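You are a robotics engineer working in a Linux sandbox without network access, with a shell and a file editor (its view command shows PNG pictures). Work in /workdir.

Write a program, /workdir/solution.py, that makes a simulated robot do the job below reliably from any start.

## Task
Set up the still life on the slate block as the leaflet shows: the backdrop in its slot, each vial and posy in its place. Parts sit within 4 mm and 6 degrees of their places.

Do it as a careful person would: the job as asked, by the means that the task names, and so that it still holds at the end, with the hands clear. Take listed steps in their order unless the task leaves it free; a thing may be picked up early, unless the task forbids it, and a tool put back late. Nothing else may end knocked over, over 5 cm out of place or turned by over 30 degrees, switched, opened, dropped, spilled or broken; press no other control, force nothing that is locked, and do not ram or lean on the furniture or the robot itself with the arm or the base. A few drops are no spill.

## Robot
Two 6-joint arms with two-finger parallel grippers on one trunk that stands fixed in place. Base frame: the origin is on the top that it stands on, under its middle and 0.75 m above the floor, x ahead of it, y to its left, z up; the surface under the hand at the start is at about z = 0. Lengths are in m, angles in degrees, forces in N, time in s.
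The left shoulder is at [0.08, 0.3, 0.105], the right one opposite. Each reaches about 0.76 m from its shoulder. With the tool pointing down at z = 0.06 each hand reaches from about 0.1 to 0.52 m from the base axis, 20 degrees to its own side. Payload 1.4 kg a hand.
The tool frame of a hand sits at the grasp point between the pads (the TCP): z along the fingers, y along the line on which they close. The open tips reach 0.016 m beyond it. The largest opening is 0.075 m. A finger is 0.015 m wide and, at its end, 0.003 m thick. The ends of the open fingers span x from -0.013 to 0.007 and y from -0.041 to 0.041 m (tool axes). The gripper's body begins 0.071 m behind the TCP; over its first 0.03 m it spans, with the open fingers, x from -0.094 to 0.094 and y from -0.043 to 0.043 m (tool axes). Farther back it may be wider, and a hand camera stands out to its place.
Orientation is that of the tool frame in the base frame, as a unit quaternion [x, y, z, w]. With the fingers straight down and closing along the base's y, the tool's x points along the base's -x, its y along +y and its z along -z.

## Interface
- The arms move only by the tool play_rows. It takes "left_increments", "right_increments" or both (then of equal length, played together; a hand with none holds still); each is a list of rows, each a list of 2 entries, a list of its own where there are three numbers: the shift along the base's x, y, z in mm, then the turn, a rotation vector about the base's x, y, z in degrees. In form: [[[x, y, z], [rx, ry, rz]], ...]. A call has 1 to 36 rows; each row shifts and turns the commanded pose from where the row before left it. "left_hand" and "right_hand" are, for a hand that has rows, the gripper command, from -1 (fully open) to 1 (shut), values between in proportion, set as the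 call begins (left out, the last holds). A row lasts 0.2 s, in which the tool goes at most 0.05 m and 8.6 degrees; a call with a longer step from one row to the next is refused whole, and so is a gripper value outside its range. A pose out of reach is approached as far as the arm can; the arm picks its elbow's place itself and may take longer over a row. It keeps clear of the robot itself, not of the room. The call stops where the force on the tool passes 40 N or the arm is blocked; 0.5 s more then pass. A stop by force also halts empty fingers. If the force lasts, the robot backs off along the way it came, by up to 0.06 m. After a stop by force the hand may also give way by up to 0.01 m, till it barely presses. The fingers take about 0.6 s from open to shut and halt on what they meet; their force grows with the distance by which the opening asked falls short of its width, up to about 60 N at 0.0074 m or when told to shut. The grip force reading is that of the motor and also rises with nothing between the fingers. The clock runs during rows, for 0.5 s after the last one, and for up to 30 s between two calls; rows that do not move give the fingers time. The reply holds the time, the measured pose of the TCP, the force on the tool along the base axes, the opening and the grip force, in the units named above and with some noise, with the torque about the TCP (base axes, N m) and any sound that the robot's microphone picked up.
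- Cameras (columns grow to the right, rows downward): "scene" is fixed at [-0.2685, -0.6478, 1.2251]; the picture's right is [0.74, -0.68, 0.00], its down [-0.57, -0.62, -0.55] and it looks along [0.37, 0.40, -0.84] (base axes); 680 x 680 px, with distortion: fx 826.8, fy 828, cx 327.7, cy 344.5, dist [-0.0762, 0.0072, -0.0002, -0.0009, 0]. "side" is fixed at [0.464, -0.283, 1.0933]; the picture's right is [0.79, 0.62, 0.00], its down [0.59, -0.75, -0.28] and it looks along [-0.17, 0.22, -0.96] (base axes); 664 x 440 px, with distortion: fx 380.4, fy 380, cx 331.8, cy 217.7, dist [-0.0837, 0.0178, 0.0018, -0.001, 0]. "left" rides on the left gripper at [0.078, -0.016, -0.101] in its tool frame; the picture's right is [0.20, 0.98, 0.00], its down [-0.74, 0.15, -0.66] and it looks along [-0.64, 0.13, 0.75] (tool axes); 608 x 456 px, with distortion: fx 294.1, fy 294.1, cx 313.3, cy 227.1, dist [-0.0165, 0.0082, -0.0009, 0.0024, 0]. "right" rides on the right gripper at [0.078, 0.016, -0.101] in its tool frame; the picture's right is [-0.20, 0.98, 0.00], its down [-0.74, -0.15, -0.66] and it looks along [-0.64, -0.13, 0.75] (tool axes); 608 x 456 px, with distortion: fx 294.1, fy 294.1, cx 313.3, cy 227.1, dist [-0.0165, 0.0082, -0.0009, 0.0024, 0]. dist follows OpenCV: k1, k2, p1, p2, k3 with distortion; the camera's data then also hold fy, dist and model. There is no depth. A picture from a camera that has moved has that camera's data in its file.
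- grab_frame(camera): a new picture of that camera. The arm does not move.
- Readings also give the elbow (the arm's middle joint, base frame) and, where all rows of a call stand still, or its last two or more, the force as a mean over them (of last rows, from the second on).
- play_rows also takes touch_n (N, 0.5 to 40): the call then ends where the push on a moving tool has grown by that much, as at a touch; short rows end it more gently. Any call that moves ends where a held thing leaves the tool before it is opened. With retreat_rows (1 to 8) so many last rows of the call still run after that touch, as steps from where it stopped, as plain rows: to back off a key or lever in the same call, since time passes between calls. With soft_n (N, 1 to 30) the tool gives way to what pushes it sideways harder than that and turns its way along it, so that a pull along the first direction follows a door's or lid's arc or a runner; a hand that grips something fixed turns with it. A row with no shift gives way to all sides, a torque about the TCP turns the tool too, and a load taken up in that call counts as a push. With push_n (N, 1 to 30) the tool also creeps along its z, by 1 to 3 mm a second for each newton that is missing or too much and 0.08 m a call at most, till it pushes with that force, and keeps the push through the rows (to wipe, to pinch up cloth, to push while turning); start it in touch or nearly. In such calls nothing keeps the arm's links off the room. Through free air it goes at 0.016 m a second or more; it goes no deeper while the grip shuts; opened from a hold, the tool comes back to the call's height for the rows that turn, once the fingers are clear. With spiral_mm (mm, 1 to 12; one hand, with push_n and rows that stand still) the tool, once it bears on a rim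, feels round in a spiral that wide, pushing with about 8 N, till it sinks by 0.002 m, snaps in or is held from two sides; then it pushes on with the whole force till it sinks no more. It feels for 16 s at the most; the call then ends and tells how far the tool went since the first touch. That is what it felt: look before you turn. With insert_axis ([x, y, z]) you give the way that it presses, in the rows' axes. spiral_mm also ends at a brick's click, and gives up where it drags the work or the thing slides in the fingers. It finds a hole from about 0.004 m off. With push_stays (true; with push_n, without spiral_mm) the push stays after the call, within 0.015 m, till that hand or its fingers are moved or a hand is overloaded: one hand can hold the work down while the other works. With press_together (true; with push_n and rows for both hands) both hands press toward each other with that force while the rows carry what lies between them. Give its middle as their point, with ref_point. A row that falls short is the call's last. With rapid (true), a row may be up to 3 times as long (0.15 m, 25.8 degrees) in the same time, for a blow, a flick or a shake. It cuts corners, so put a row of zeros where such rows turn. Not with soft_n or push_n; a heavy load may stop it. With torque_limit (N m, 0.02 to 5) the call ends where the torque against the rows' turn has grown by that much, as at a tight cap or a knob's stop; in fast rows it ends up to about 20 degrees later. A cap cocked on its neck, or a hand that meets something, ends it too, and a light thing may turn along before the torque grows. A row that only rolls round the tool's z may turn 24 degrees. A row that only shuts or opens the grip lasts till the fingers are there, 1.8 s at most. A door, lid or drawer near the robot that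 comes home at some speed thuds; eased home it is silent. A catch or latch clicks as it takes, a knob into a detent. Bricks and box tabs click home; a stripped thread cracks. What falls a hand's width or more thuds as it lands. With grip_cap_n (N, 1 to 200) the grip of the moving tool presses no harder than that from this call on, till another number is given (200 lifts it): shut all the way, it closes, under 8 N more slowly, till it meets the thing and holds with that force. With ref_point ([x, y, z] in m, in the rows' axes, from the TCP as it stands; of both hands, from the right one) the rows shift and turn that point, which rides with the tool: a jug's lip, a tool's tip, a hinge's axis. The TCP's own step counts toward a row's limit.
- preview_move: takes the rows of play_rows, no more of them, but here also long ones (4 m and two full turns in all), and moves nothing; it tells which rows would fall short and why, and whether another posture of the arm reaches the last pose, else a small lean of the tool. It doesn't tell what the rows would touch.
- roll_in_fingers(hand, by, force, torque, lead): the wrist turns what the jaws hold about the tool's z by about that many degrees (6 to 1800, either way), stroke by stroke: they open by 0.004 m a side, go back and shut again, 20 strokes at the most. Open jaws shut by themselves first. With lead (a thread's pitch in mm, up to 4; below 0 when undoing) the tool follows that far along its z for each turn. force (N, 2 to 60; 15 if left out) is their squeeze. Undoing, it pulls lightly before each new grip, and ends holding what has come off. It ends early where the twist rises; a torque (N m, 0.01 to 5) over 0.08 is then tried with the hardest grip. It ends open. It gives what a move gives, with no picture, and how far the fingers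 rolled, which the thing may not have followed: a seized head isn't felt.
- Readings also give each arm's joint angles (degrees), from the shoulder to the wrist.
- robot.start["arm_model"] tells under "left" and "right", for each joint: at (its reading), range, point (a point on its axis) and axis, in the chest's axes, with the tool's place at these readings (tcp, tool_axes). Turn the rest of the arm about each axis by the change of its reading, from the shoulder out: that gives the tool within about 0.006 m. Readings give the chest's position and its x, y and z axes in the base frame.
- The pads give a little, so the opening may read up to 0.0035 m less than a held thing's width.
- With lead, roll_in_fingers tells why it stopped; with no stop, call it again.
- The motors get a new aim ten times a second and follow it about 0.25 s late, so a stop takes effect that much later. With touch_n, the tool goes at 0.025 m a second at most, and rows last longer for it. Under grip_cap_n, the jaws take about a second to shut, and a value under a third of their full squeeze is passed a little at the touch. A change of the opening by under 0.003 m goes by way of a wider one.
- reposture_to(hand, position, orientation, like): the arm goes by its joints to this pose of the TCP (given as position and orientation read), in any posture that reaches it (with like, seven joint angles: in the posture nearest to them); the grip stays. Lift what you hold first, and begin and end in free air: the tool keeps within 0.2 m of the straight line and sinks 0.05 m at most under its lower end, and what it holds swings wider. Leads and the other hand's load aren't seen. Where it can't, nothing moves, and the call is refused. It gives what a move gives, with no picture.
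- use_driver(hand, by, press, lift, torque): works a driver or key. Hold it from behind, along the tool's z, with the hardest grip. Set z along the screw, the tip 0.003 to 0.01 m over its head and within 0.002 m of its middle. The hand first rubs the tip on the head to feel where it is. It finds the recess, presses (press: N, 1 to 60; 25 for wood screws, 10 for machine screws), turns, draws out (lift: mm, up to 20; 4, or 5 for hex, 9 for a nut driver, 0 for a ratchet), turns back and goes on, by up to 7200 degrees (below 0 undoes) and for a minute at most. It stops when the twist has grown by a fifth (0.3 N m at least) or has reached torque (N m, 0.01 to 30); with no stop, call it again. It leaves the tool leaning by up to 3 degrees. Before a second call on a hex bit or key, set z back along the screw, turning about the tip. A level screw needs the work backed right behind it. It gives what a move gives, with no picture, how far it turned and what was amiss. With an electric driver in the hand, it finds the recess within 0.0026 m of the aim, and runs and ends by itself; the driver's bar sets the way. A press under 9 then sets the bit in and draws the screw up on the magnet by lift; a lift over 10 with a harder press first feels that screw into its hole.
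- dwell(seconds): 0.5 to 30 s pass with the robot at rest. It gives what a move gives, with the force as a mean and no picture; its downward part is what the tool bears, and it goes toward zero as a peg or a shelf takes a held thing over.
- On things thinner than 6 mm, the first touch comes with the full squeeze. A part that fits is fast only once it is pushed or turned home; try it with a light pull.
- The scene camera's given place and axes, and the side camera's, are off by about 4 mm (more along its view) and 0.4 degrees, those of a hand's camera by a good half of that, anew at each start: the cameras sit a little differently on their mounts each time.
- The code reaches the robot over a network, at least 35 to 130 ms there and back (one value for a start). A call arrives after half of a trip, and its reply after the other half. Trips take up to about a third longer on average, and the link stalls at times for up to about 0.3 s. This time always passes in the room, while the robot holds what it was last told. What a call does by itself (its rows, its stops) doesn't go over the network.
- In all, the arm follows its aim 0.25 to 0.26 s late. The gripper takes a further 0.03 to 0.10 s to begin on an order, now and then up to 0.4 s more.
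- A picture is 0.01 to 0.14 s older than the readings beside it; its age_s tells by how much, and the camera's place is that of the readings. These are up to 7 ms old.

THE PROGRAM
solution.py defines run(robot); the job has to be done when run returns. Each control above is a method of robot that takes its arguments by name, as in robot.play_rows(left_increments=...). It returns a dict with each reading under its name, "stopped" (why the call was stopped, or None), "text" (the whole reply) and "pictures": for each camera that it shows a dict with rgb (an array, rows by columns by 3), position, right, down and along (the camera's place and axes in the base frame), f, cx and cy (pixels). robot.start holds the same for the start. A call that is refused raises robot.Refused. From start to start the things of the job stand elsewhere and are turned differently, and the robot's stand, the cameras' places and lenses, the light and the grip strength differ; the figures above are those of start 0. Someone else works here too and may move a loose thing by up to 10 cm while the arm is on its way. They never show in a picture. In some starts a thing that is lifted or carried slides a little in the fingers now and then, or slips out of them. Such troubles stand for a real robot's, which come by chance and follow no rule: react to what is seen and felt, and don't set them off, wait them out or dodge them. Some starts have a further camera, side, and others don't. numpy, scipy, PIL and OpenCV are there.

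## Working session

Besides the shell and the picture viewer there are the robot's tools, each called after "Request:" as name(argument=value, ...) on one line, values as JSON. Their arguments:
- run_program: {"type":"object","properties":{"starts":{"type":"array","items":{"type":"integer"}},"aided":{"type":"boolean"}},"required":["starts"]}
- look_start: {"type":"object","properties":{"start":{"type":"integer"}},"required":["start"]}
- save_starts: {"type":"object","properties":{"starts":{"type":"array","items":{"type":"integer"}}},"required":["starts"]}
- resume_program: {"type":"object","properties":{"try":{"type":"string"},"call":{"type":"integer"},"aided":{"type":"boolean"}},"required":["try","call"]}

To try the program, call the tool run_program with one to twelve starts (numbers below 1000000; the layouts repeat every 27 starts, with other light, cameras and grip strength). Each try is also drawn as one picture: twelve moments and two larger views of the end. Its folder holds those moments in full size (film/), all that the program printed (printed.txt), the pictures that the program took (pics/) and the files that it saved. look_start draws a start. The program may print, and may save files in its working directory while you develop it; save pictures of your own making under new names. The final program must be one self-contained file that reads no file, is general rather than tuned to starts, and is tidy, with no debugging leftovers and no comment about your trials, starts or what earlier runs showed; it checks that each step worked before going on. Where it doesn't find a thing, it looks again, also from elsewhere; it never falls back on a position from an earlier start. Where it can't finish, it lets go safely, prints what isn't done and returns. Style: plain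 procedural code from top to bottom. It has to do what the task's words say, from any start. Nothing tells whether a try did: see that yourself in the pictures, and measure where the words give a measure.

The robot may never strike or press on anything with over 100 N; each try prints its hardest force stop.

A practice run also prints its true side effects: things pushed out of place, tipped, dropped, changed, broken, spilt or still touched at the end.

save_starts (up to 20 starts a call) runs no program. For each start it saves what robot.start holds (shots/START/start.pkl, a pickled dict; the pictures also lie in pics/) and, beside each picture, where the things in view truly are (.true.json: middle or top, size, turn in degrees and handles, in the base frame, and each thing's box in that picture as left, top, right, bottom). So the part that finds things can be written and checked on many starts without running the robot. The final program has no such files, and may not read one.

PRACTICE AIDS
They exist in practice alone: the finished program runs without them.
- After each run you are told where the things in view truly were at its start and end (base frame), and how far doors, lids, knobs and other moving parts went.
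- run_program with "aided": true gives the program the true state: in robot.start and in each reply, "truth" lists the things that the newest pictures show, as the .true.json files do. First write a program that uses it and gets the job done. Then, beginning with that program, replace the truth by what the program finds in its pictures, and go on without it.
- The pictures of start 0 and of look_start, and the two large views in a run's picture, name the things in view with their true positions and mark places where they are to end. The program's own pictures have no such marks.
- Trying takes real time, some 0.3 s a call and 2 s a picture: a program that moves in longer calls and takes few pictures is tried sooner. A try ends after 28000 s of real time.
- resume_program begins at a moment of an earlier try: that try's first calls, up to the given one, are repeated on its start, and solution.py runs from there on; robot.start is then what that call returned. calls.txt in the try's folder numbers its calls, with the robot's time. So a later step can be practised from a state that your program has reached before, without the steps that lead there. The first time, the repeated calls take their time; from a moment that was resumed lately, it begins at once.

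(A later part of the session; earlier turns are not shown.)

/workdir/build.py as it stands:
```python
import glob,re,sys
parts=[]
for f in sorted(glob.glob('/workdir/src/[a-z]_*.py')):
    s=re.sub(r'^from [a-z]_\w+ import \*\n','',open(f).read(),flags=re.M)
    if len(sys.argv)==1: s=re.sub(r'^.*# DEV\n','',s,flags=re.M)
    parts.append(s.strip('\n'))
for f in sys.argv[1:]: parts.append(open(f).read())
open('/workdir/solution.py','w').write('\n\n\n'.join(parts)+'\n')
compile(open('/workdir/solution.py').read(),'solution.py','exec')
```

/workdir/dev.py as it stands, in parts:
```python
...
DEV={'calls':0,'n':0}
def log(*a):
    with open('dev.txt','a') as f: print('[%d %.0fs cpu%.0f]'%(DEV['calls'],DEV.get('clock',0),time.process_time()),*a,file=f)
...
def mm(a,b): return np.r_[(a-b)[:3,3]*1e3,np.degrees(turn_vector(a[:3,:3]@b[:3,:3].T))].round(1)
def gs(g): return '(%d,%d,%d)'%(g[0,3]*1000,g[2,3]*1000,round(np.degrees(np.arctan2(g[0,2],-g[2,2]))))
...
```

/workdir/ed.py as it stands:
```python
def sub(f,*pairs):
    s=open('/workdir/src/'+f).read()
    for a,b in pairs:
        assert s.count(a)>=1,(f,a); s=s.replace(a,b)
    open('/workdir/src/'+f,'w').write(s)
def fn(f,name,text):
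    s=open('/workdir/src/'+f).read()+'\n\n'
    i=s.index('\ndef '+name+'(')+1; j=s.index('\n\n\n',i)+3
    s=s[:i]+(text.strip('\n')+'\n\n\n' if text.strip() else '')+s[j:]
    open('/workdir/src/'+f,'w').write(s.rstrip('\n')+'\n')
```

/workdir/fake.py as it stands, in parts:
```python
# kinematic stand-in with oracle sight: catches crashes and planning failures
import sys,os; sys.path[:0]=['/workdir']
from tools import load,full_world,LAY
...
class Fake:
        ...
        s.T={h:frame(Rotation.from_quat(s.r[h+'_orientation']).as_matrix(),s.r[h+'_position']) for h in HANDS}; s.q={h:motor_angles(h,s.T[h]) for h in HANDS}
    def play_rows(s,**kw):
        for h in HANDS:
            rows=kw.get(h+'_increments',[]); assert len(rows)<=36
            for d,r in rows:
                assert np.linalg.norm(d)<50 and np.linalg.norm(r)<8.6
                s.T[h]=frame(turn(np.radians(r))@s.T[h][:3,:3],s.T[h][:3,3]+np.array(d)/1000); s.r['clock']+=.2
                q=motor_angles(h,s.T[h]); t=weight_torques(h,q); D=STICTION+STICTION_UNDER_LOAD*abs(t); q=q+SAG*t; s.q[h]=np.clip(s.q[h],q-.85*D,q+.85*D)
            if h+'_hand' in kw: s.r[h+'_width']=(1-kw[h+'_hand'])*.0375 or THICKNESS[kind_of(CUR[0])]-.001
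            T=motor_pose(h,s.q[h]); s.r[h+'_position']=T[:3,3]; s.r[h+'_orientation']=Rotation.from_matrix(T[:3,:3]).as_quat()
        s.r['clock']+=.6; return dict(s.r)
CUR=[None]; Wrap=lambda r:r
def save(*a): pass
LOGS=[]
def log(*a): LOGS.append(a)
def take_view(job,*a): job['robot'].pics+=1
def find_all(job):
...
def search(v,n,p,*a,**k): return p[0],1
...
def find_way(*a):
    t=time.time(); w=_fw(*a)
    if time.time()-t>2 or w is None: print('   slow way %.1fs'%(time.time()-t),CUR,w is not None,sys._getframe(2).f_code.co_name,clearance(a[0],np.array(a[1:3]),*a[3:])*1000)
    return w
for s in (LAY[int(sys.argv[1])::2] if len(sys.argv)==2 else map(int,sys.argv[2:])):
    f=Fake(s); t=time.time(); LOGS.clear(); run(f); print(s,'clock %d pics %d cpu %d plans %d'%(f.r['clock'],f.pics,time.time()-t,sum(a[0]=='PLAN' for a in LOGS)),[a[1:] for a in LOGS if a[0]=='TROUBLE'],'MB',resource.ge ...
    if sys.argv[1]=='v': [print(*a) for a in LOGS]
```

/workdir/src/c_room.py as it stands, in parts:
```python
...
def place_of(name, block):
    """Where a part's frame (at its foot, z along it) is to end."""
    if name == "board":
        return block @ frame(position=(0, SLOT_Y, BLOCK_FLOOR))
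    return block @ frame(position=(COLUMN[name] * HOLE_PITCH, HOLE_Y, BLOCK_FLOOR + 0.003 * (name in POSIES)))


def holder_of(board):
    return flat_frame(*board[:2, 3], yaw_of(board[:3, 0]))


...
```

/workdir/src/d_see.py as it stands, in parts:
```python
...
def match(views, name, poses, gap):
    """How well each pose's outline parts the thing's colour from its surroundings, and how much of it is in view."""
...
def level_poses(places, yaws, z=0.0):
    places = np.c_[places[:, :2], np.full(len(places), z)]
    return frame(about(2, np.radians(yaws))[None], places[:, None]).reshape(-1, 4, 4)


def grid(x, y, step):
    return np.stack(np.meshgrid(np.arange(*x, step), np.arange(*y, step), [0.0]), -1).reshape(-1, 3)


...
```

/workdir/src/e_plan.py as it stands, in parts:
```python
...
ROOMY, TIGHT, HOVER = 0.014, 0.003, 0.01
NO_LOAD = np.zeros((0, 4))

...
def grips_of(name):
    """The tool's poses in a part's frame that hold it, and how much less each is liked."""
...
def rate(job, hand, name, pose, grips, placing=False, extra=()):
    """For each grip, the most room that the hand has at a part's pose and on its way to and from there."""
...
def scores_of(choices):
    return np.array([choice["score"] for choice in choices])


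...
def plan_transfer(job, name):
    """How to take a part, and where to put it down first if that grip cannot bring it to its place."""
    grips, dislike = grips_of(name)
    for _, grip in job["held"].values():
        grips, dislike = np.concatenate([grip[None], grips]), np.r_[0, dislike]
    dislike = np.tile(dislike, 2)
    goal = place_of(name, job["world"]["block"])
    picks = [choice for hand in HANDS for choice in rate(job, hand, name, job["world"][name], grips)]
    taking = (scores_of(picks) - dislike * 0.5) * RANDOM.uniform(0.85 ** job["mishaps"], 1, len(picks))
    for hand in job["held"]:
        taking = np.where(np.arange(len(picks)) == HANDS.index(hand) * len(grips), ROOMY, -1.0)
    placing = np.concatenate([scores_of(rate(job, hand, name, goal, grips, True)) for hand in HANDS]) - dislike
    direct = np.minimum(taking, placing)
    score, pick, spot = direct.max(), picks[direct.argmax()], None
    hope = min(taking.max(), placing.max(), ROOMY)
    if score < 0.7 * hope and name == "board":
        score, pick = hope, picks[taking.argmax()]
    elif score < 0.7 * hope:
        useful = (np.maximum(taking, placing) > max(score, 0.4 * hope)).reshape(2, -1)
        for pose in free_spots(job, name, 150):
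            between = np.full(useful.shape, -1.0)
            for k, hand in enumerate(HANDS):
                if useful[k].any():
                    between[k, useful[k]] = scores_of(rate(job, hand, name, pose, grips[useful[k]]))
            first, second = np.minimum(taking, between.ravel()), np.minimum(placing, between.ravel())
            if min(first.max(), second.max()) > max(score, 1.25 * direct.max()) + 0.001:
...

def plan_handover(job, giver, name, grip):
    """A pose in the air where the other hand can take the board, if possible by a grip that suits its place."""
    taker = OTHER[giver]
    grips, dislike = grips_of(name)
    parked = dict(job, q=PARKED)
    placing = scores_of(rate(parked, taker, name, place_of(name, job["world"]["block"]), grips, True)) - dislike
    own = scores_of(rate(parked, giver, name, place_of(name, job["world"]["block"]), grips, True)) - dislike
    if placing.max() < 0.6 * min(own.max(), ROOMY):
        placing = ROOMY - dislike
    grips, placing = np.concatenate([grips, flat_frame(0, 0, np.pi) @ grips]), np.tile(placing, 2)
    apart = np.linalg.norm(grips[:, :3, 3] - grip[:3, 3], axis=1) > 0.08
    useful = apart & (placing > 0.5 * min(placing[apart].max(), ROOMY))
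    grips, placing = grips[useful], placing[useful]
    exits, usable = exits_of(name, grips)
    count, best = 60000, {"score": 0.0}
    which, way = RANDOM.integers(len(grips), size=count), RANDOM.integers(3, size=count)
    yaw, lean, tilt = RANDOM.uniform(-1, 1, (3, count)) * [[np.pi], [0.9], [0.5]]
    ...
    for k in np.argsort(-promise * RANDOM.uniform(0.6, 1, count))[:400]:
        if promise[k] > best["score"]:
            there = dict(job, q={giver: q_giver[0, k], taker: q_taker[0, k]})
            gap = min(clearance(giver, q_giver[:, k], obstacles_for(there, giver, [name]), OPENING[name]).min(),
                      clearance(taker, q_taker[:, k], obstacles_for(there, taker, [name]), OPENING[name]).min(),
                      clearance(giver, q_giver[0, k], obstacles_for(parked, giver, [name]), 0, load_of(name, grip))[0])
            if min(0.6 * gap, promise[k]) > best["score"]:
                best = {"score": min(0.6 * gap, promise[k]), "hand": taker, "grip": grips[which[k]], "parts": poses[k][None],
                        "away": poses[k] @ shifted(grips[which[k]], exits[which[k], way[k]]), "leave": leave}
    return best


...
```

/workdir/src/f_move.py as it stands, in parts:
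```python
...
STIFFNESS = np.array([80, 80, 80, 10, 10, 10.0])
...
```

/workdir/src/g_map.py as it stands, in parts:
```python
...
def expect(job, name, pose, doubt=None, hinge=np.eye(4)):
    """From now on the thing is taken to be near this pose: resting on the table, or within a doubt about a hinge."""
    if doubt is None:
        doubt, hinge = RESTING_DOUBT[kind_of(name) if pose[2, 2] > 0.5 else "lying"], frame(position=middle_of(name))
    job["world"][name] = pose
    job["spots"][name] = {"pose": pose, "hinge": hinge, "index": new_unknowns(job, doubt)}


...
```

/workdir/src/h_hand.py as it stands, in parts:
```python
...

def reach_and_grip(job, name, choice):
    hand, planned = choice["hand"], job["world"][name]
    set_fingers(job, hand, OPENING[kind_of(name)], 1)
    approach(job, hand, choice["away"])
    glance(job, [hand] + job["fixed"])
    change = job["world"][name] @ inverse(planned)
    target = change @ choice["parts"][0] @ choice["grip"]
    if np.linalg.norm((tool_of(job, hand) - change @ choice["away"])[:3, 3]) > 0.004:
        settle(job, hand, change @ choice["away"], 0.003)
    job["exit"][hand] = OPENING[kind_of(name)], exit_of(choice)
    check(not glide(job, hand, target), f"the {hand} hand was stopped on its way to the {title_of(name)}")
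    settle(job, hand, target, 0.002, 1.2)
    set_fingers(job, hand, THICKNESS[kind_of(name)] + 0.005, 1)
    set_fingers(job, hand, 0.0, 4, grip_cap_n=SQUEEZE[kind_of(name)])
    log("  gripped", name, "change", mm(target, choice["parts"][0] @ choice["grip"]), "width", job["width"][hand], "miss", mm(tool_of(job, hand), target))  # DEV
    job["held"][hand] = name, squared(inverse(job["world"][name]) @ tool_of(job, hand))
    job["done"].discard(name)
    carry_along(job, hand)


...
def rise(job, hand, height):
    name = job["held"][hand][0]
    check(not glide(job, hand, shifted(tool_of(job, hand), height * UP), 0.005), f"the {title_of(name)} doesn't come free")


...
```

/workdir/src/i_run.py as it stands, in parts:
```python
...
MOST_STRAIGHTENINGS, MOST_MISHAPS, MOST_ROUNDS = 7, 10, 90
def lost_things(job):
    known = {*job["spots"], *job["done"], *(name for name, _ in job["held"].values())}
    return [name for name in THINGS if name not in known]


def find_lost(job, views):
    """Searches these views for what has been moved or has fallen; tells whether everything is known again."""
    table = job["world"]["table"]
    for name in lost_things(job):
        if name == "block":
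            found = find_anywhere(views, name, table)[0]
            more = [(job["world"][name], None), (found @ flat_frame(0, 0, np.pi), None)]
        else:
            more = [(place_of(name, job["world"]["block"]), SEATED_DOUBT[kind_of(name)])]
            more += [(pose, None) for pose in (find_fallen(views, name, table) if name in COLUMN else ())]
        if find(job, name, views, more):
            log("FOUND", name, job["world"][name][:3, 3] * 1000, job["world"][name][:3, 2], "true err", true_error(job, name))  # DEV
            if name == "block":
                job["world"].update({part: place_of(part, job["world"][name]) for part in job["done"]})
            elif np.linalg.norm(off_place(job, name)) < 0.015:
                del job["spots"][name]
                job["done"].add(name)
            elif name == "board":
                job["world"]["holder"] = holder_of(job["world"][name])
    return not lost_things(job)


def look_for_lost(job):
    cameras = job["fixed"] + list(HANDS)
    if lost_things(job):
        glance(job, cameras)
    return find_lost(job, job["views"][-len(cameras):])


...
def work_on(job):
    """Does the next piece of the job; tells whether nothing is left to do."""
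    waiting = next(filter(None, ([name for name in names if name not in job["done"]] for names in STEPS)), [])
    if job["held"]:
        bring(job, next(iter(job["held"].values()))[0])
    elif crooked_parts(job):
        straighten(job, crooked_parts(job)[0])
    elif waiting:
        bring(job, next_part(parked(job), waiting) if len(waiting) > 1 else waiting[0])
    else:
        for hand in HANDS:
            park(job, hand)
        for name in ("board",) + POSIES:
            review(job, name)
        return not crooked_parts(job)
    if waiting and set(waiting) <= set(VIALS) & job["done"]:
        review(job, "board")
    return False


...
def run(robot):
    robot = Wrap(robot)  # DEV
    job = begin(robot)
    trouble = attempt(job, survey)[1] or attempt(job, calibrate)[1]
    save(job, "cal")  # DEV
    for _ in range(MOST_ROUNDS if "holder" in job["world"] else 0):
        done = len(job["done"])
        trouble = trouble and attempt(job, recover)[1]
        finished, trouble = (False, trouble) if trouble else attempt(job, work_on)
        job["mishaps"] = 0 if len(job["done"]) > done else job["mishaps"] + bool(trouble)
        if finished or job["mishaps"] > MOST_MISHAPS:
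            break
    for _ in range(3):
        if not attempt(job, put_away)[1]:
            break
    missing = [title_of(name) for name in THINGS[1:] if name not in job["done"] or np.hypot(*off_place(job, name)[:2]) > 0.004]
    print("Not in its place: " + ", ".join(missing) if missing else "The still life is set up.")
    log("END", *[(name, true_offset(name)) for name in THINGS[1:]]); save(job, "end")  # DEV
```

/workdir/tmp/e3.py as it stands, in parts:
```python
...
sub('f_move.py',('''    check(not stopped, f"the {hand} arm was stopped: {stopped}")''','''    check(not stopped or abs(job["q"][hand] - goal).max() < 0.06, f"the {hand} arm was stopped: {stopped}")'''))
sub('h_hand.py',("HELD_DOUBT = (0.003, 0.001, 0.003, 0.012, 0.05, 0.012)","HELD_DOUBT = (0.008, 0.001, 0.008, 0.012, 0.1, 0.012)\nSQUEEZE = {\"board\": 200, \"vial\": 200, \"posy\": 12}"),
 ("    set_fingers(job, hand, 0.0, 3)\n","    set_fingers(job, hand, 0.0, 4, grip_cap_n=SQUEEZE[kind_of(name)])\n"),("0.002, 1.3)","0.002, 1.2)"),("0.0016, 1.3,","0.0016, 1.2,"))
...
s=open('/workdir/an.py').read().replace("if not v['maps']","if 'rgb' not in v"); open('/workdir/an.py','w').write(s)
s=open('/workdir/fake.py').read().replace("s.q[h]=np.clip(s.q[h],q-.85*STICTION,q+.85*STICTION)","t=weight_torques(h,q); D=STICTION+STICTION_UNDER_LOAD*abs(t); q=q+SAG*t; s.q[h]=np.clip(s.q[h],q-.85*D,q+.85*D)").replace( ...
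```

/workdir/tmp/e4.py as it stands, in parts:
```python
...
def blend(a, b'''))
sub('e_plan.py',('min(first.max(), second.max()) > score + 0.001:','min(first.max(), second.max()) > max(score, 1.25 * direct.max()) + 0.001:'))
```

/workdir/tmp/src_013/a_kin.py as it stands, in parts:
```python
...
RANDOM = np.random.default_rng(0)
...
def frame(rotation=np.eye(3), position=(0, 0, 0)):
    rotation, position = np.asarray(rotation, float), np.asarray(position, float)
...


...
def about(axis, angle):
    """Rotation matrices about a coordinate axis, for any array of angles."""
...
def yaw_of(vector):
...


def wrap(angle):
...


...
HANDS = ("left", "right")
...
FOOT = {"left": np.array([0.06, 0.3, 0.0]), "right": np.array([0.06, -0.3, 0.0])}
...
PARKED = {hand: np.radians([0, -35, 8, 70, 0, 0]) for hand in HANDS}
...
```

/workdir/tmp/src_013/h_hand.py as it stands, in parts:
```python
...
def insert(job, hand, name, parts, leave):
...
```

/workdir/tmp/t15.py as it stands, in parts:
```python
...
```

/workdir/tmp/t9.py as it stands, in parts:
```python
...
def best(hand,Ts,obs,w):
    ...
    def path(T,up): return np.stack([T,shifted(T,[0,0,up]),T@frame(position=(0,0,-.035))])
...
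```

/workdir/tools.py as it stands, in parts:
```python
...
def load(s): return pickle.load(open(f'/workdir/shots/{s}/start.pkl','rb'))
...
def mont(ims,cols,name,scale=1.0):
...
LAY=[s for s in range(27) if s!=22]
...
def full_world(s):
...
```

```bash
cd /workdir && cat > tmp/e5.py <<'E'
import sys; sys.path.insert(0,'/workdir')
from ed import *
sub('i_run.py',
('''            elif name == "board":
                job["world"]["holder"] = holder_of(job["world"][name])
''',''),
('''    for _ in range(MOST_ROUNDS if "holder" in job["world"] else 0):
        done = len(job["done"])
''','''    most_done = 0
    for _ in range(MOST_ROUNDS if not lost_things(job) else 0):
'''),
('''        job["mishaps"] = 0 if len(job["done"]) > done else job["mishaps"] + bool(trouble)
''','''        job["mishaps"] = 0 if len(job["done"]) > most_done else job["mishaps"] + bool(trouble)
        most_done = max(most_done, len(job["done"]))
'''),
('''    elif waiting:
''','''    elif waiting:
        follow_bystanders(job)
'''),
('''def look_for_lost(job):''','''def follow_bystanders(job):
    """Notes where the leaflet and the stem rest are now, should the newest pictures show them moved."""
    views = list({view["name"]: view for view in job["views"]}.values())
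    for name in ("leaflet", "rest"):
        old = job["world"][name]
        pose, score = search(views, name, old @ level_poses(grid((-0.12, 0.13), (-0.12, 0.13), 0.012), (-20, -10, 0, 10, 20)),
                             np.diag([0.01, 0.01, 0, 0, 0, 0.1]))
        log("  bystander", name, round(score, 2), match(views, name, old[None], 0.008)[0].round(2), mm(pose, old)[[0, 1, 5]])  # DEV
        if score > 2 * match(views, name, old[None], 0.008)[0][0] + 0.1:
            job["world"][name] = pose


def look_for_lost(job):'''))
s=open('/workdir/fake.py').read()
s=s.replace("def take_view(job,*a): job['robot'].pics+=1","""def take_view(job,name,*a): job['robot'].pics+=1; job['views']=job['views'][-9:]+[dict(name=name,number=job['robot'].pics)]
def follow_bystanders(job): pass
def find_lost(job,views):
    for n in lost_things(job): expect(job,n,job['robot'].W[n])
    return True
def doubt_at(job,name,point): return np.diag([1,.5,.2])*RANDOM.choice((.0009,.003))**2""")
s=s.replace("    def play_rows(s,**kw):","    def dwell(s,**kw): return dict(s.r)\n    def play_rows(s,**kw):")
s=s.replace("*a[3:])*1000","*a[3:6])*1000")
open('/workdir/fake.py','w').write(s)
E
python tmp/e5.py && python build.py dev.py && export OMP_NUM_THREADS=1 && (timeout 560 python fake.py 0 > tmp/o0.txt 2>&1 & timeout 560 python fake.py 1 > tmp/o1.txt 2>&1; wait; cut -c1-420 tmp/o0.txt tmp/o1.txt)
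```

```text
The still life is set up.
0 clock 641 pics 198 cpu 15 plans 7 [] MB 115
The still life is set up.
2 clock 754 pics 241 cpu 28 plans 10 [] MB 116
The still life is set up.
4 clock 678 pics 226 cpu 20 plans 8 [] MB 173
The still life is set up.
6 clock 764 pics 247 cpu 21 plans 10 [] MB 176
the blue vial doesn't go into its place
the blue vial doesn't go into its place
the blue vial doesn't go into its place
the blue vial doesn't go into its place
the blue vial doesn't go into its place
the blue vial doesn't go into its place
the blue vial doesn't go into its place
the blue vial doesn't go into its place
the blue vial doesn't go into its place
the blue vial doesn't go into its place
the blue vial doesn't go into its place
Not in its place: blue vial, orange vial, green vial, yellow posy, teal posy, pink posy
8 clock 1185 pics 337 cpu 15 plans 12 [(RuntimeError("the blue vial doesn't go into its place"), ['work_on', 'bring', 'set_in']), (RuntimeError("the blue vial doesn't go into its place"), ['work_on', 'bring', 'set_in']), (RuntimeError("the blue vial doesn't go into its place"), ['work_on', 'bring', 'set_in']), (RuntimeError("the blue vial doesn't go into its place"), ['work_on', 'bring', 'set_in']), (RuntimeError("th
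the orange vial doesn't go into its place
the orange vial doesn't go into its place
the orange vial doesn't go into its place
the orange vial doesn't go into its place
the orange vial doesn't go into its place
the orange vial doesn't go into its place
the orange vial doesn't go into its place
the orange vial doesn't go into its place
the orange vial doesn't go into its place
the orange vial doesn't go into its place
the orange vial doesn't go into its place
Not in its place: orange vial, green vial, yellow posy, teal posy, pink posy
10 clock 1165 pics 351 cpu 14 plans 13 [(RuntimeError("the orange vial doesn't go into its place"), ['work_on', 'bring', 'set_in']), (RuntimeError("the orange vial doesn't go into its place"), ['work_on', 'bring', 'set_in']), (RuntimeError("the orange vial doesn't go into its place"), ['work_on', 'bring', 'set_in']), (RuntimeError("the orange vial doesn't go into its place"), ['work_on', 'bring', 'set_in']), (Runtime
The still life is set up.
12 clock 737 pics 257 cpu 24 plans 10 [] MB 188
the blue vial doesn't go into its place
the blue vial doesn't go into its place
the blue vial doesn't go into its place
the blue vial doesn't go into its place
the blue vial doesn't go into its place
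the blue vial doesn't go into its place
the blue vial doesn't go into its place
the blue vial doesn't go into its place
the blue vial doesn't go into its place
the blue vial doesn't go into its place
the blue vial doesn't go into its place
Not in its place: blue vial, orange vial, green vial, yellow posy, teal posy, pink posy
14 clock 1123 pics 321 cpu 17 plans 12 [(RuntimeError("the blue vial doesn't go into its place"), ['work_on', 'bring', 'set_in']), (RuntimeError("the blue vial doesn't go into its place"), ['work_on', 'bring', 'set_in']), (RuntimeError("the blue vial doesn't go into its place"), ['work_on', 'bring', 'set_in']), (RuntimeError("the blue vial doesn't go into its place"), ['work_on', 'bring', 'set_in']), (RuntimeError("t
The still life is set up.
16 clock 730 pics 234 cpu 19 plans 10 [] MB 194
the board doesn't go into its place
the board doesn't go into its place
the board doesn't go into its place
the board doesn't go into its place
the board doesn't go into its place
the board doesn't go into its place
the board doesn't go into its place
the board doesn't go into its place
the board doesn't go into its place
the board doesn't go into its place
the board doesn't go into its place
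Not in its place: board, blue vial, orange vial, green vial, yellow posy, teal posy, pink posy
18 clock 1092 pics 318 cpu 13 plans 11 [(RuntimeError("the board doesn't go into its place"), ['work_on', 'bring', 'set_in']), (RuntimeError("the board doesn't go into its place"), ['work_on', 'bring', 'set_in']), (RuntimeError("the board doesn't go into its place"), ['work_on', 'bring', 'set_in']), (RuntimeError("the board doesn't go into its place"), ['work_on', 'bring', 'set_in']), (RuntimeError("the board doesn't
The still life is set up.
20 clock 779 pics 254 cpu 22 plans 10 [] MB 200
The still life is set up.
23 clock 617 pics 193 cpu 12 plans 7 [] MB 200
The still life is set up.
25 clock 726 pics 215 cpu 27 plans 8 [] MB 200
the blue vial doesn't go into its place
the blue vial doesn't go into its place
   slow way 3.7s ['yellow'] False approach [25.97 16.52]
   slow way 3.4s ['yellow'] False approach [25.97 16.52]
   slow way 2.8s ['yellow'] True approach [25.97 16.52]
   slow way 3.0s ['yellow'] False travel [14.12 16.52]
   slow way 3.1s ['yellow'] False travel [18.95 40.  ]
   slow way 3.1s ['pink'] False approach [27.46 23.24]
The still life is set up.
1 clock 997 pics 327 cpu 58 plans 13 [(RuntimeError("the blue vial doesn't go into its place"), ['work_on', 'bring', 'set_in']), (RuntimeError("the blue vial doesn't go into its place"), ['work_on', 'bring', 'set_in'])] MB 114
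The still life is set up.
3 clock 711 pics 239 cpu 21 plans 9 [] MB 121
   slow way 3.5s ['green'] True approach [17.15 30.  ]
   slow way 3.9s ['green'] False travel [17.15 36.23]
The still life is set up.
5 clock 610 pics 195 cpu 20 plans 7 [] MB 121
The still life is set up.
7 clock 747 pics 241 cpu 23 plans 10 [] MB 122
the orange vial doesn't go into its place
the orange vial doesn't go into its place
the orange vial doesn't go into its place
the orange vial doesn't go into its place
the orange vial doesn't go into its place
the orange vial doesn't go into its place
the orange vial doesn't go into its place
the orange vial doesn't go into its place
the orange vial doesn't go into its place
the orange vial doesn't go into its place
the orange vial doesn't go into its place
Not in its place: orange vial, green vial, yellow posy, teal posy, pink posy
9 clock 1158 pics 357 cpu 17 plans 13 [(RuntimeError("the orange vial doesn't go into its place"), ['work_on', 'bring', 'set_in']), (RuntimeError("the orange vial doesn't go into its place"), ['work_on', 'bring', 'set_in']), (RuntimeError("the orange vial doesn't go into its place"), ['work_on', 'bring', 'set_in']), (RuntimeError("the orange vial doesn't go into its place"), ['work_on', 'bring', 'set_in']), (RuntimeE
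the board doesn't go into its place
The still life is set up.
11 clock 784 pics 242 cpu 16 plans 8 [(RuntimeError("the board doesn't go into its place"), ['work_on', 'bring', 'set_in'])] MB 184
the blue vial doesn't go into its place
The still life is set up.
13 clock 825 pics 262 cpu 17 plans 11 [(RuntimeError("the blue vial doesn't go into its place"), ['work_on', 'bring', 'set_in'])] MB 184
   slow way 2.3s ['green'] False travel [19.   33.52]
   slow way 2.5s ['pink'] False travel [18.22 33.36]
The still life is set up.
15 clock 736 pics 238 cpu 26 plans 9 [] MB 184
The still life is set up.
17 clock 743 pics 246 cpu 20 plans 9 [] MB 184
The still life is set up.
19 clock 764 pics 253 cpu 20 plans 10 [] MB 184
the board can't be passed to the other hand
the board can't be passed to the other hand
the board can't be passed to the other hand
the board can't be passed to the other hand
the board can't be passed to the other hand
the board can't be passed to the other hand
the board can't be passed to the other hand
the board can't be passed to the other hand
the board can't be passed to the other hand
the board can't be passed to the other hand
the board can't be passed to the other hand
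Not in its place: board, blue vial, orange vial, green vial, yellow posy, teal posy, pink posy
21 clock 332 pics 96 cpu 24 plans 11 [(RuntimeError("the board can't be passed to the other hand"), ['work_on', 'bring', 'hand_over']), (RuntimeError("the board can't be passed to the other hand"), ['work_on', 'bring', 'hand_over']), (RuntimeError("the board can't be passed to the other hand"), ['work_on', 'bring', 'hand_over']), (RuntimeError("the board can't be passed to the other hand"), ['work_on', 'bring', 'hand
The still life is set up.
24 clock 862 pics 274 cpu 29 plans 10 [] MB 246
no grip brings the board to its place
no grip brings the board to its place
no grip brings the board to its place
no grip brings the board to its place
no grip brings the board to its place
no grip brings the board to its place
no grip brings the board to its place
no grip brings the board to its place
no grip brings the board to its place
no grip brings the board to its place
no grip brings the board to its place
Not in its place: board, blue vial, orange vial, green vial, yellow posy, teal posy, pink posy
26 clock 157 pics 30 cpu 4 plans 0 [(RuntimeError('no grip brings the board to its place'), ['work_on', 'bring']), (RuntimeError('no grip brings the board to its place'), ['work_on', 'bring']), (RuntimeError('no grip brings the board to its place'), ['work_on', 'bring']), (RuntimeError('no grip brings the board to its place'), ['work_on', 'bring']), (RuntimeError('no grip brings the board to its place'), ['work_on', 
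```

```bash
cd /workdir && python - <<'E'
s=open('fake.py').read()
s=s.replace("CUR=[None];","STIFFNESS=STIFFNESS*30\nCUR=[None];")
s=s.replace("[a[1:] for a in LOGS if a[0]=='TROUBLE']","{str(a[1:]) for a in LOGS if a[0]=='TROUBLE'}")
s=s.replace("LOGS.clear(); run(f);","LOGS.clear(); import io,contextlib; o=io.StringIO()\n    with contextlib.redirect_stdout(o): run(f)\n    print(o.getvalue().strip().split('\\n')[-1][:40],o.getvalue().count('slow'),end=' ');")
open('fake.py','w').write(s)
E
cat > tmp/q.py <<'E'
exec(open('/workdir/an.py').read())
from tools import full_world,LAY
for s in LAY:
    W=full_world(s); job={'world':W,'q':dict(PARKED),'held':{},'mishaps':0}
    grips,dislike=grips_of('board')
    picks=[c for h in HANDS for c in rate(job,h,'board',W['board'],grips)]; sc=scores_of(picks)
    pl=[c for h in HANDS for c in rate(job,h,'board',place_of('board',W['block']),grips,True)]; ps=scores_of(pl)
    B=W['board']; r=B[:3,3]-FOOT['left']
    print(s,B[:2,3],'rel yaw %d'%np.degrees(wrap(2*(yaw_of(B[:3,0])-yaw_of(r)))/2),'npick',(sc>.005).sum(),[picks[k]['hand'][0]+gs(picks[k]['grip'])+'%d'%(sc[k]*1000) for k in np.argsort(-sc)[:3] if sc[k]>0],'nplace',(ps>.005).reshape(2,-1).sum(1),[pl[k]['hand'][0]+gs(pl[k]['grip'])+'%d'%(ps[k]*1000) for k in np.argsort(-ps)[:2] if ps[k]>0],'direct %d'%(np.minimum(sc,ps).max()*1000))
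E
OMP_NUM_THREADS=1 python tmp/q.py; OMP_NUM_THREADS=1 python fake.py v 21 | cut -c1-200 | head
```

```text
0 [0.56 0.1 ] rel yaw -88 npick 62 ['r(-60,140,60)21', 'r(-80,100,60)21', 'r(-80,140,60)21'] nplace [  0 136] ['r(30,210,40)21', 'r(0,190,40)21'] direct 20
1 [0.24 0.1 ] rel yaw 3 npick 50 ['l(80,190,30)21', 'l(80,210,30)21', 'l(60,210,30)21'] nplace [86  0] ['l(-80,170,30)21', 'l(0,170,40)21'] direct 21
2 [0.29 0.15] rel yaw 22 npick 30 ['l(80,210,30)21', 'l(60,210,30)21', 'l(60,190,30)21'] nplace [85  0] ['l(-60,170,30)21', 'l(-80,190,30)21'] direct 20
3 [0.27 0.13] rel yaw -16 npick 79 ['l(80,190,30)21', 'l(80,210,30)21', 'l(60,190,30)21'] nplace [ 45 103] ['r(0,190,30)21', 'r(-30,190,30)21'] direct 20
4 [0.28 0.14] rel yaw 9 npick 23 ['l(80,190,30)21', 'l(80,210,30)21', 'l(60,190,30)21'] nplace [  1 101] ['r(80,190,30)21', 'r(60,210,30)21'] direct -1000
5 [0.19 0.08] rel yaw 23 npick 92 ['l(80,190,30)21', 'l(80,210,30)21', 'l(60,210,30)21'] nplace [80 27] ['l(-60,170,40)21', 'l(-80,190,40)21'] direct 21
6 [0.29 0.09] rel yaw -6 npick 37 ['l(80,190,30)21', 'l(80,210,30)21', 'l(60,190,30)21'] nplace [  0 101] ['r(80,210,30)21', 'r(80,190,30)21'] direct -1000
7 [0.22 0.1 ] rel yaw -15 npick 145 ['l(80,210,30)21', 'l(80,190,30)21', 'l(60,210,30)21'] nplace [ 0 26] ['r(80,210,30)21', 'r(80,190,30)21'] direct 20
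8 [0.45 0.03] rel yaw -83 npick 81 ['r(-80,170,30)21', 'r(-30,170,40)21', 'r(-60,190,40)21'] nplace [ 0 80] ['r(80,210,30)21', 'r(80,190,30)21'] direct 21
9 [0.49 0.14] rel yaw -53 npick 122 ['l(80,140,-40)21', 'l(-80,140,50)21', 'l(60,140,-50)21'] nplace [ 0 84] ['r(80,210,30)21', 'r(80,190,30)21'] direct 10
10 [0.44 0.13] rel yaw -77 npick 66 ['r(-60,170,50)21', 'r(-80,190,50)21', 'r(-80,140,50)21'] nplace [ 68 103] ['r(-80,140,50)21', 'r(80,100,-50)21'] direct 21
11 [0.47 0.14] rel yaw -87 npick 70 ['r(-60,170,50)21', 'r(-80,190,50)21', 'r(-80,170,50)21'] nplace [73  5] ['l(-60,170,50)21', 'l(-80,190,50)21'] direct -23
12 [0.24 0.1 ] rel yaw 12 npick 18 ['l(80,210,30)21', 'l(80,190,30)21', 'l(60,210,30)21'] nplace [  0 114] ['r(30,210,40)21', 'r(0,210,40)21'] direct -1000
13 [0.4  0.19] rel yaw -41 npick 150 ['l(30,210,40)21', 'l(80,140,-30)21', 'l(0,190,40)21'] nplace [101   2] ['l(-60,190,30)21', 'l(-60,170,30)21'] direct 21
14 [0.59 0.09] rel yaw 84 npick 56 ['r(-80,170,60)21', 'r(-60,210,70)21', 'r(-60,170,70)21'] nplace [ 0 37] ['r(80,210,30)21', 'r(80,190,30)21'] direct -1000
15 [0.44 0.37] rel yaw 64 npick 50 ['r(-60,210,110)21', 'r(-80,210,110)21', 'r(-60,210,100)21'] nplace [ 7 68] ['r(-60,170,50)21', 'r(-80,190,50)21'] direct 19
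16 [0.37 0.21] rel yaw -67 npick 70 ['r(-80,140,50)21', 'r(-60,190,60)21', 'r(-60,170,60)21'] nplace [70  0] ['l(-60,170,30)21', 'l(-80,170,30)21'] direct -27
17 [0.21 0.02] rel yaw 54 npick 18 ['l(0,210,50)20', 'l(0,190,50)20', 'l(30,210,40)20'] nplace [  0 118] ['r(80,210,30)21', 'r(80,190,30)21'] direct -51
18 [0.55 0.21] rel yaw 64 npick 65 ['r(-80,140,60)21', 'r(-80,100,60)21', 'r(-60,190,70)21'] nplace [69  0] ['l(-80,140,50)21', 'l(-80,170,50)21'] direct 16
19 [0.47 0.22] rel yaw -70 npick 48 ['r(-30,170,100)20', 'r(-30,190,100)20', 'r(-30,210,100)20'] nplace [90  0] ['l(-60,170,30)21', 'l(-60,190,30)21'] direct -4
20 [0.24 0.12] rel yaw 8 npick 23 ['l(80,210,30)21', 'l(80,190,30)21', 'l(60,210,30)21'] nplace [  0 107] ['r(80,190,30)21', 'r(60,210,30)21'] direct -1000
21 [0.26 0.16] rel yaw 22 npick 14 ['l(80,210,30)21', 'l(80,190,30)21', 'l(60,210,30)21'] nplace [  0 100] ['r(80,210,30)21', 'r(80,190,30)21'] direct -1000
23 [0.49 0.08] rel yaw -36 npick 85 ['l(-60,190,40)21', 'l(-60,170,40)21', 'l(-80,190,40)21'] nplace [ 9 91] ['r(30,210,40)21', 'r(0,210,50)21'] direct 19
24 [0.25 0.04] rel yaw 5 npick 43 ['l(80,190,30)21', 'l(80,210,30)21', 'l(60,190,30)21'] nplace [59 18] ['l(-60,140,60)21', 'l(-60,170,60)21'] direct 4
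25 [0.29 0.02] rel yaw 16 npick 56 ['l(60,190,30)21', 'l(30,190,30)21', 'l(30,210,30)21'] nplace [  0 106] ['r(80,210,30)21', 'r(80,190,30)21'] direct -1000
26 [0.46 0.43] rel yaw -80 npick 0 [] nplace [73  0] ['l(80,210,30)21', 'l(80,190,30)21'] direct -1000
Not in its place: board, blue vial, oran 0 21 clock 336 pics 96 cpu 24 plans 11 {'(RuntimeError("the board can\'t be passed to the other hand"), [\'work_on\', \'bring\', \'hand_over\'])'} MB 242
PLAN board 0.014 left (30,190,30) None
  gripped board change [ 0. -0.  0.  0. -0. -0.] width 0.002 miss [-0.2 -0.2  0.  -0.1 -0.  -0. ]
HANDOVER 0.0 (80,100,-60)
TROUBLE the board can't be passed to the other hand ['work_on', 'bring', 'hand_over']
    inspect board 4 0.0009
    inspect board 4 0.003
  measured board 5 in tool [0. 0. 0. 0. 0. 0.] sd [8.   1.   8.   0.69 5.73 0.69] chi 0.0 true err None
    firm [0. 0. 0. 0. 0. 0.] true err None
PLAN board 0.014 left held None
```

```bash
cd /workdir && cat > tmp/q.py <<'E'
exec(open('/workdir/an.py').read())
from tools import full_world,LAY
W=full_world(26); job={'world':W,'q':dict(PARKED),'held':{},'mishaps':0}
grips,dislike=grips_of('board')
for tw in (-24,-18,-12,-6,6,12,18,24):
  for roll in (0,-3,3):
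    g=frame(about(0,np.radians(roll))@about(2,np.radians(tw))@grips[:,:3,:3],grips[:,:3,3])
    picks=[c for h in HANDS for c in rate(job,h,'board',W['board'],g)]; sc=scores_of(picks)
    print(tw,roll,(sc>.005).sum(),[picks[k]['hand'][0]+gs(picks[k]['grip'])+'%d'%(sc[k]*1000) for k in np.argsort(-sc)[:3] if sc[k]>0])
print({k:(v[:2,3],np.degrees(yaw_of(v[:3,0])).round()) for k,v in W.items()})
E
OMP_NUM_THREADS=1 python tmp/q.py; python - <<'E'
from tools import *
s=load(26); mont([s['pictures'][c]['rgb'] for c in ('scene','side')],2,'a.png')
E
```

```text
-24 0 0 []
-24 -3 0 []
-24 3 0 []
-18 0 0 []
-18 -3 0 []
-18 3 0 []
-12 0 0 []
-12 -3 0 []
-12 3 0 []
-6 0 0 []
-6 -3 0 []
-6 3 0 []
6 0 0 []
6 -3 0 []
6 3 0 []
12 0 4 ['l(80,100,-49)15', 'l(80,60,-59)11', 'l(60,60,-59)11']
12 -3 9 ['l(80,100,-50)19', 'l(60,140,-30)18', 'l(60,140,-40)12']
12 3 3 ['l(-80,60,60)13', 'l(60,60,-59)11', 'l(80,60,-59)10']
18 0 33 ['l(80,100,-49)21', 'l(-80,60,59)20', 'l(60,140,-39)20']
18 -3 45 ['l(80,100,-49)21', 'l(60,140,-29)20', 'l(80,140,-29)20']
18 3 31 ['l(80,100,-48)20', 'l(0,190,59)19', 'l(0,210,59)19']
24 0 91 ['l(80,140,-47)21', 'l(80,100,-47)21', 'l(60,140,-47)21']
24 -3 92 ['l(0,210,-38)21', 'l(80,140,-38)21', 'l(30,210,-48)21']
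24 3 91 ['l(80,100,-47)21', 'l(-80,140,48)21', 'l(80,100,-57)20']
{'block': (array([0.3, 0.2]), np.float64(158.0)), 'board': (array([0.46, 0.43]), np.float64(-63.0)), 'green': (array([0.31, 0.36]), np.float64(10.0)), 'pink': (array([ 0.49, -0.1 ]), np.float64(-122.0)), 'blue': (array([0.45, 0.3 ]), np.float64(-115.0)), 'yellow': (array([ 0.43, -0.07]), np.float64(-122.0)), 'orange': (array([0.38, 0.43]), np.float64(-93.0)), 'teal': (array([ 0.55, -0.14]), np.float64(-122.0)), 'rest': (array([ 0.47, -0.13]), np.float64(-122.0)), 'holder': (array([0.46, 0.43]), np.float64(-63.0)), 'table': (array([0.35, 0.12]), np.float64(-90.0)), 'leaflet': (array([0.64, 0.21]), np.float64(-91.0))}
```

View /workdir/tmp/a.png

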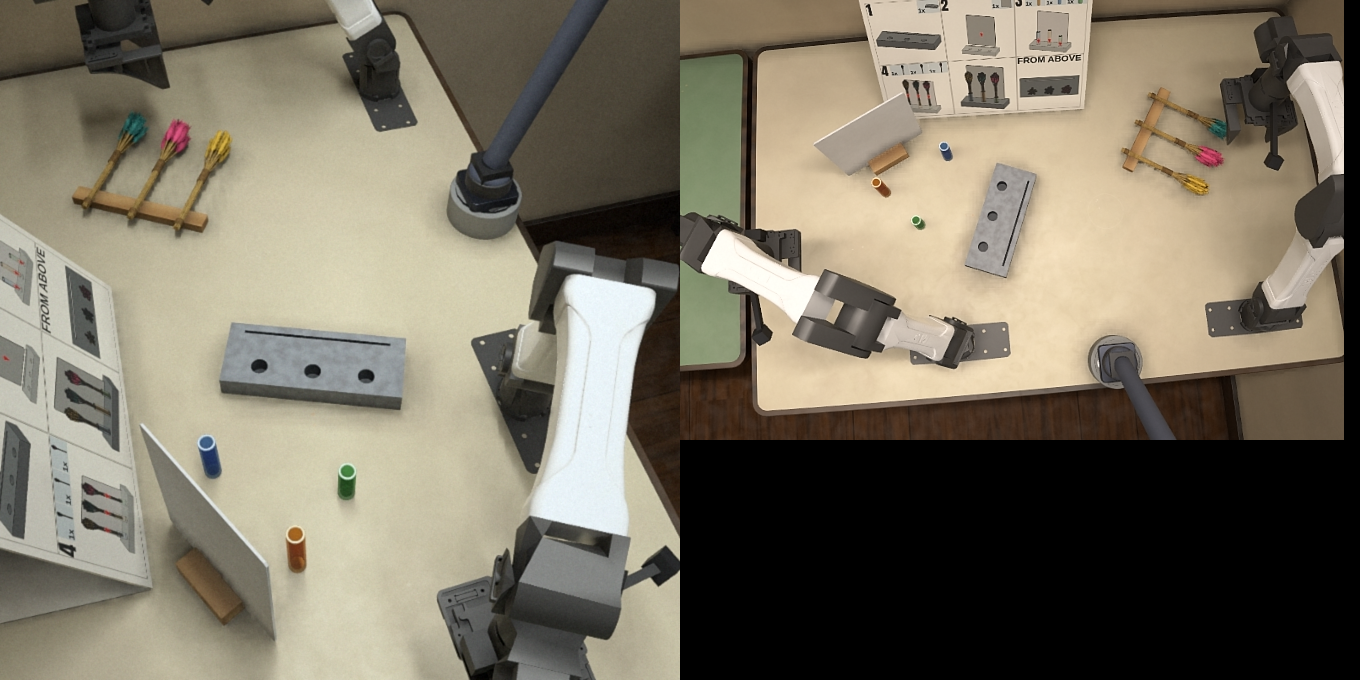

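```bash
cd /workdir && cat > tmp/e6.py <<'E'
import sys; sys.path.insert(0,'/workdir')
from ed import *
sub('e_plan.py',
('''    picks = [choice for hand in HANDS for choice in rate(job, hand, name, job["world"][name], grips)]
''','''    for twist in BOARD_TWISTS if name == "board" and not job["held"] else (0,):
        twisted = frame(about(2, twist) @ grips[:, :3, :3], grips[:, :3, 3])
        picks = [choice for hand in HANDS for choice in rate(job, hand, name, job["world"][name], twisted)]
        if scores_of(picks).max() > 2 * TIGHT:
            break
'''),
('''        score, pick = hope, picks[taking.argmax()]
''','''        for k in np.argsort(-taking * RANDOM.uniform(0.7, 1, len(taking)))[:8]:
            if score < min(0.7 * hope, taking[k]):
                passing = min(taking[k], plan_handover(job, HANDS[k // len(grips)], name, grips[k % len(grips)])["score"])
                if passing > score:
                    score, pick = passing, picks[k]
'''),
('''NO_LOAD =''','''BOARD_TWISTS = np.radians([0, 6, -6, 12, -12, 17, -17])  # where no grip is square to it, the board turns into the fingers
NO_LOAD ='''),
('def plan_handover(job, giver, name, grip):','def plan_handover(job, giver, name, grip, any_grip=False):'),
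('''    if placing.max() < 0.6 * min(own.max(), ROOMY):
''','''    if any_grip:
        placing = 0.5 * ROOMY - dislike
    elif placing.max() < 0.6 * min(own.max(), ROOMY):
'''),
('''"leave": leave}
    return best''','''"leave": leave}
    return best if any_grip or best["score"] > TIGHT else plan_handover(job, giver, name, grip, True)'''))
sub('h_hand.py',('''        reach_and_grip(job, name, choice)
        rise(job''','''        reach_and_grip(job, name, choice)
        if name == "board":
            job["world"]["holder"] = holder_of(job["world"][name])
        rise(job'''))
E
python tmp/e6.py && python build.py dev.py && export OMP_NUM_THREADS=1 && (timeout 560 python fake.py 0 > tmp/o0.txt 2>&1 & timeout 560 python fake.py 1 > tmp/o1.txt 2>&1; wait; cut -c1-320 tmp/o0.txt tmp/o1.txt)
```

```text
The still life is set up. 0 0 clock 644 pics 198 cpu 13 plans 7 set() MB 114
The still life is set up. 0 2 clock 723 pics 229 cpu 27 plans 10 set() MB 116
The still life is set up. 1 4 clock 680 pics 220 cpu 22 plans 8 set() MB 179
The still life is set up. 0 6 clock 771 pics 251 cpu 30 plans 10 set() MB 179
The still life is set up. 0 8 clock 653 pics 203 cpu 16 plans 7 set() MB 179
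The still life is set up. 1 10 clock 645 pics 207 cpu 18 plans 7 set() MB 179
The still life is set up. 1 12 clock 856 pics 278 cpu 30 plans 11 set() MB 179
The still life is set up. 0 14 clock 714 pics 220 cpu 15 plans 8 set() MB 179
The still life is set up. 0 16 clock 740 pics 237 cpu 18 plans 10 set() MB 179
The still life is set up. 0 18 clock 685 pics 210 cpu 16 plans 7 set() MB 179
The still life is set up. 0 20 clock 774 pics 258 cpu 23 plans 10 set() MB 179
The still life is set up. 0 23 clock 612 pics 188 cpu 12 plans 7 set() MB 179
The still life is set up. 0 25 clock 690 pics 211 cpu 26 plans 8 set() MB 179
The still life is set up. 6 1 clock 794 pics 257 cpu 54 plans 11 set() MB 115
The still life is set up. 0 3 clock 692 pics 230 cpu 20 plans 9 set() MB 119
The still life is set up. 2 5 clock 612 pics 194 cpu 20 plans 7 set() MB 121
The still life is set up. 1 7 clock 752 pics 241 cpu 32 plans 10 set() MB 121
The still life is set up. 0 9 clock 671 pics 216 cpu 15 plans 8 set() MB 122
The still life is set up. 0 11 clock 702 pics 209 cpu 15 plans 7 set() MB 179
The still life is set up. 3 13 clock 740 pics 233 cpu 25 plans 10 set() MB 179
The still life is set up. 1 15 clock 724 pics 231 cpu 23 plans 9 set() MB 179
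The still life is set up. 0 17 clock 742 pics 243 cpu 20 plans 9 set() MB 180
The still life is set up. 0 19 clock 795 pics 256 cpu 20 plans 10 set() MB 180
The still life is set up. 0 21 clock 807 pics 262 cpu 31 plans 11 set() MB 204
The still life is set up. 0 24 clock 874 pics 270 cpu 44 plans 11 set() MB 204
The still life is set up. 0 26 clock 830 pics 259 cpu 19 plans 10 set() MB 204
```

```bash
cd /workdir && python build.py dev.py tmp/x5.py && OMP_NUM_THREADS=1 python tmp/t15.py 3 26 | cut -c1-200
free -m
```

```text
3 False block 2/0 board 3/0 pink 1/0 blue 2/0 yellow 1/0 orange 2/0 holder 4/0 leaflet 4/1 rest 6/0 3.9s
    blo/sc:70/72 blo/si:150/160 boa/sc:109/118 boa/le:19/20 boa/si:129/131 blu/sc:41/41 blu/si:36/41 ora/sc:41/41 ora/si:38/41 gre/sc:41/41 gre/si:22/41 yel/sc:54/67 yel/ri:0/0 yel/si:67/67 tea/sc:3/3
26 True block 5/0 board 6/0 green 4/0 pink 6/0 blue 4/0 yellow 8/0 orange 4/0 teal 7/1 rest 10/0 holder 5/0 3.9s
    blo/sc:163/172 blo/si:153/160 boa/sc:160/179 boa/le:12/19 boa/si:130/141 blu/sc:41/41 blu/si:37/41 ora/sc:40/41 ora/le:9/17 ora/si:38/41 gre/sc:41/41 gre/le:16/16 gre/si:33/41 yel/sc:50/67 yel/ri:
MB 186
               total        used        free      shared  buff/cache   available
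Mem:            3984         393        3400          13         417        3591
Swap:              0           0           0
```

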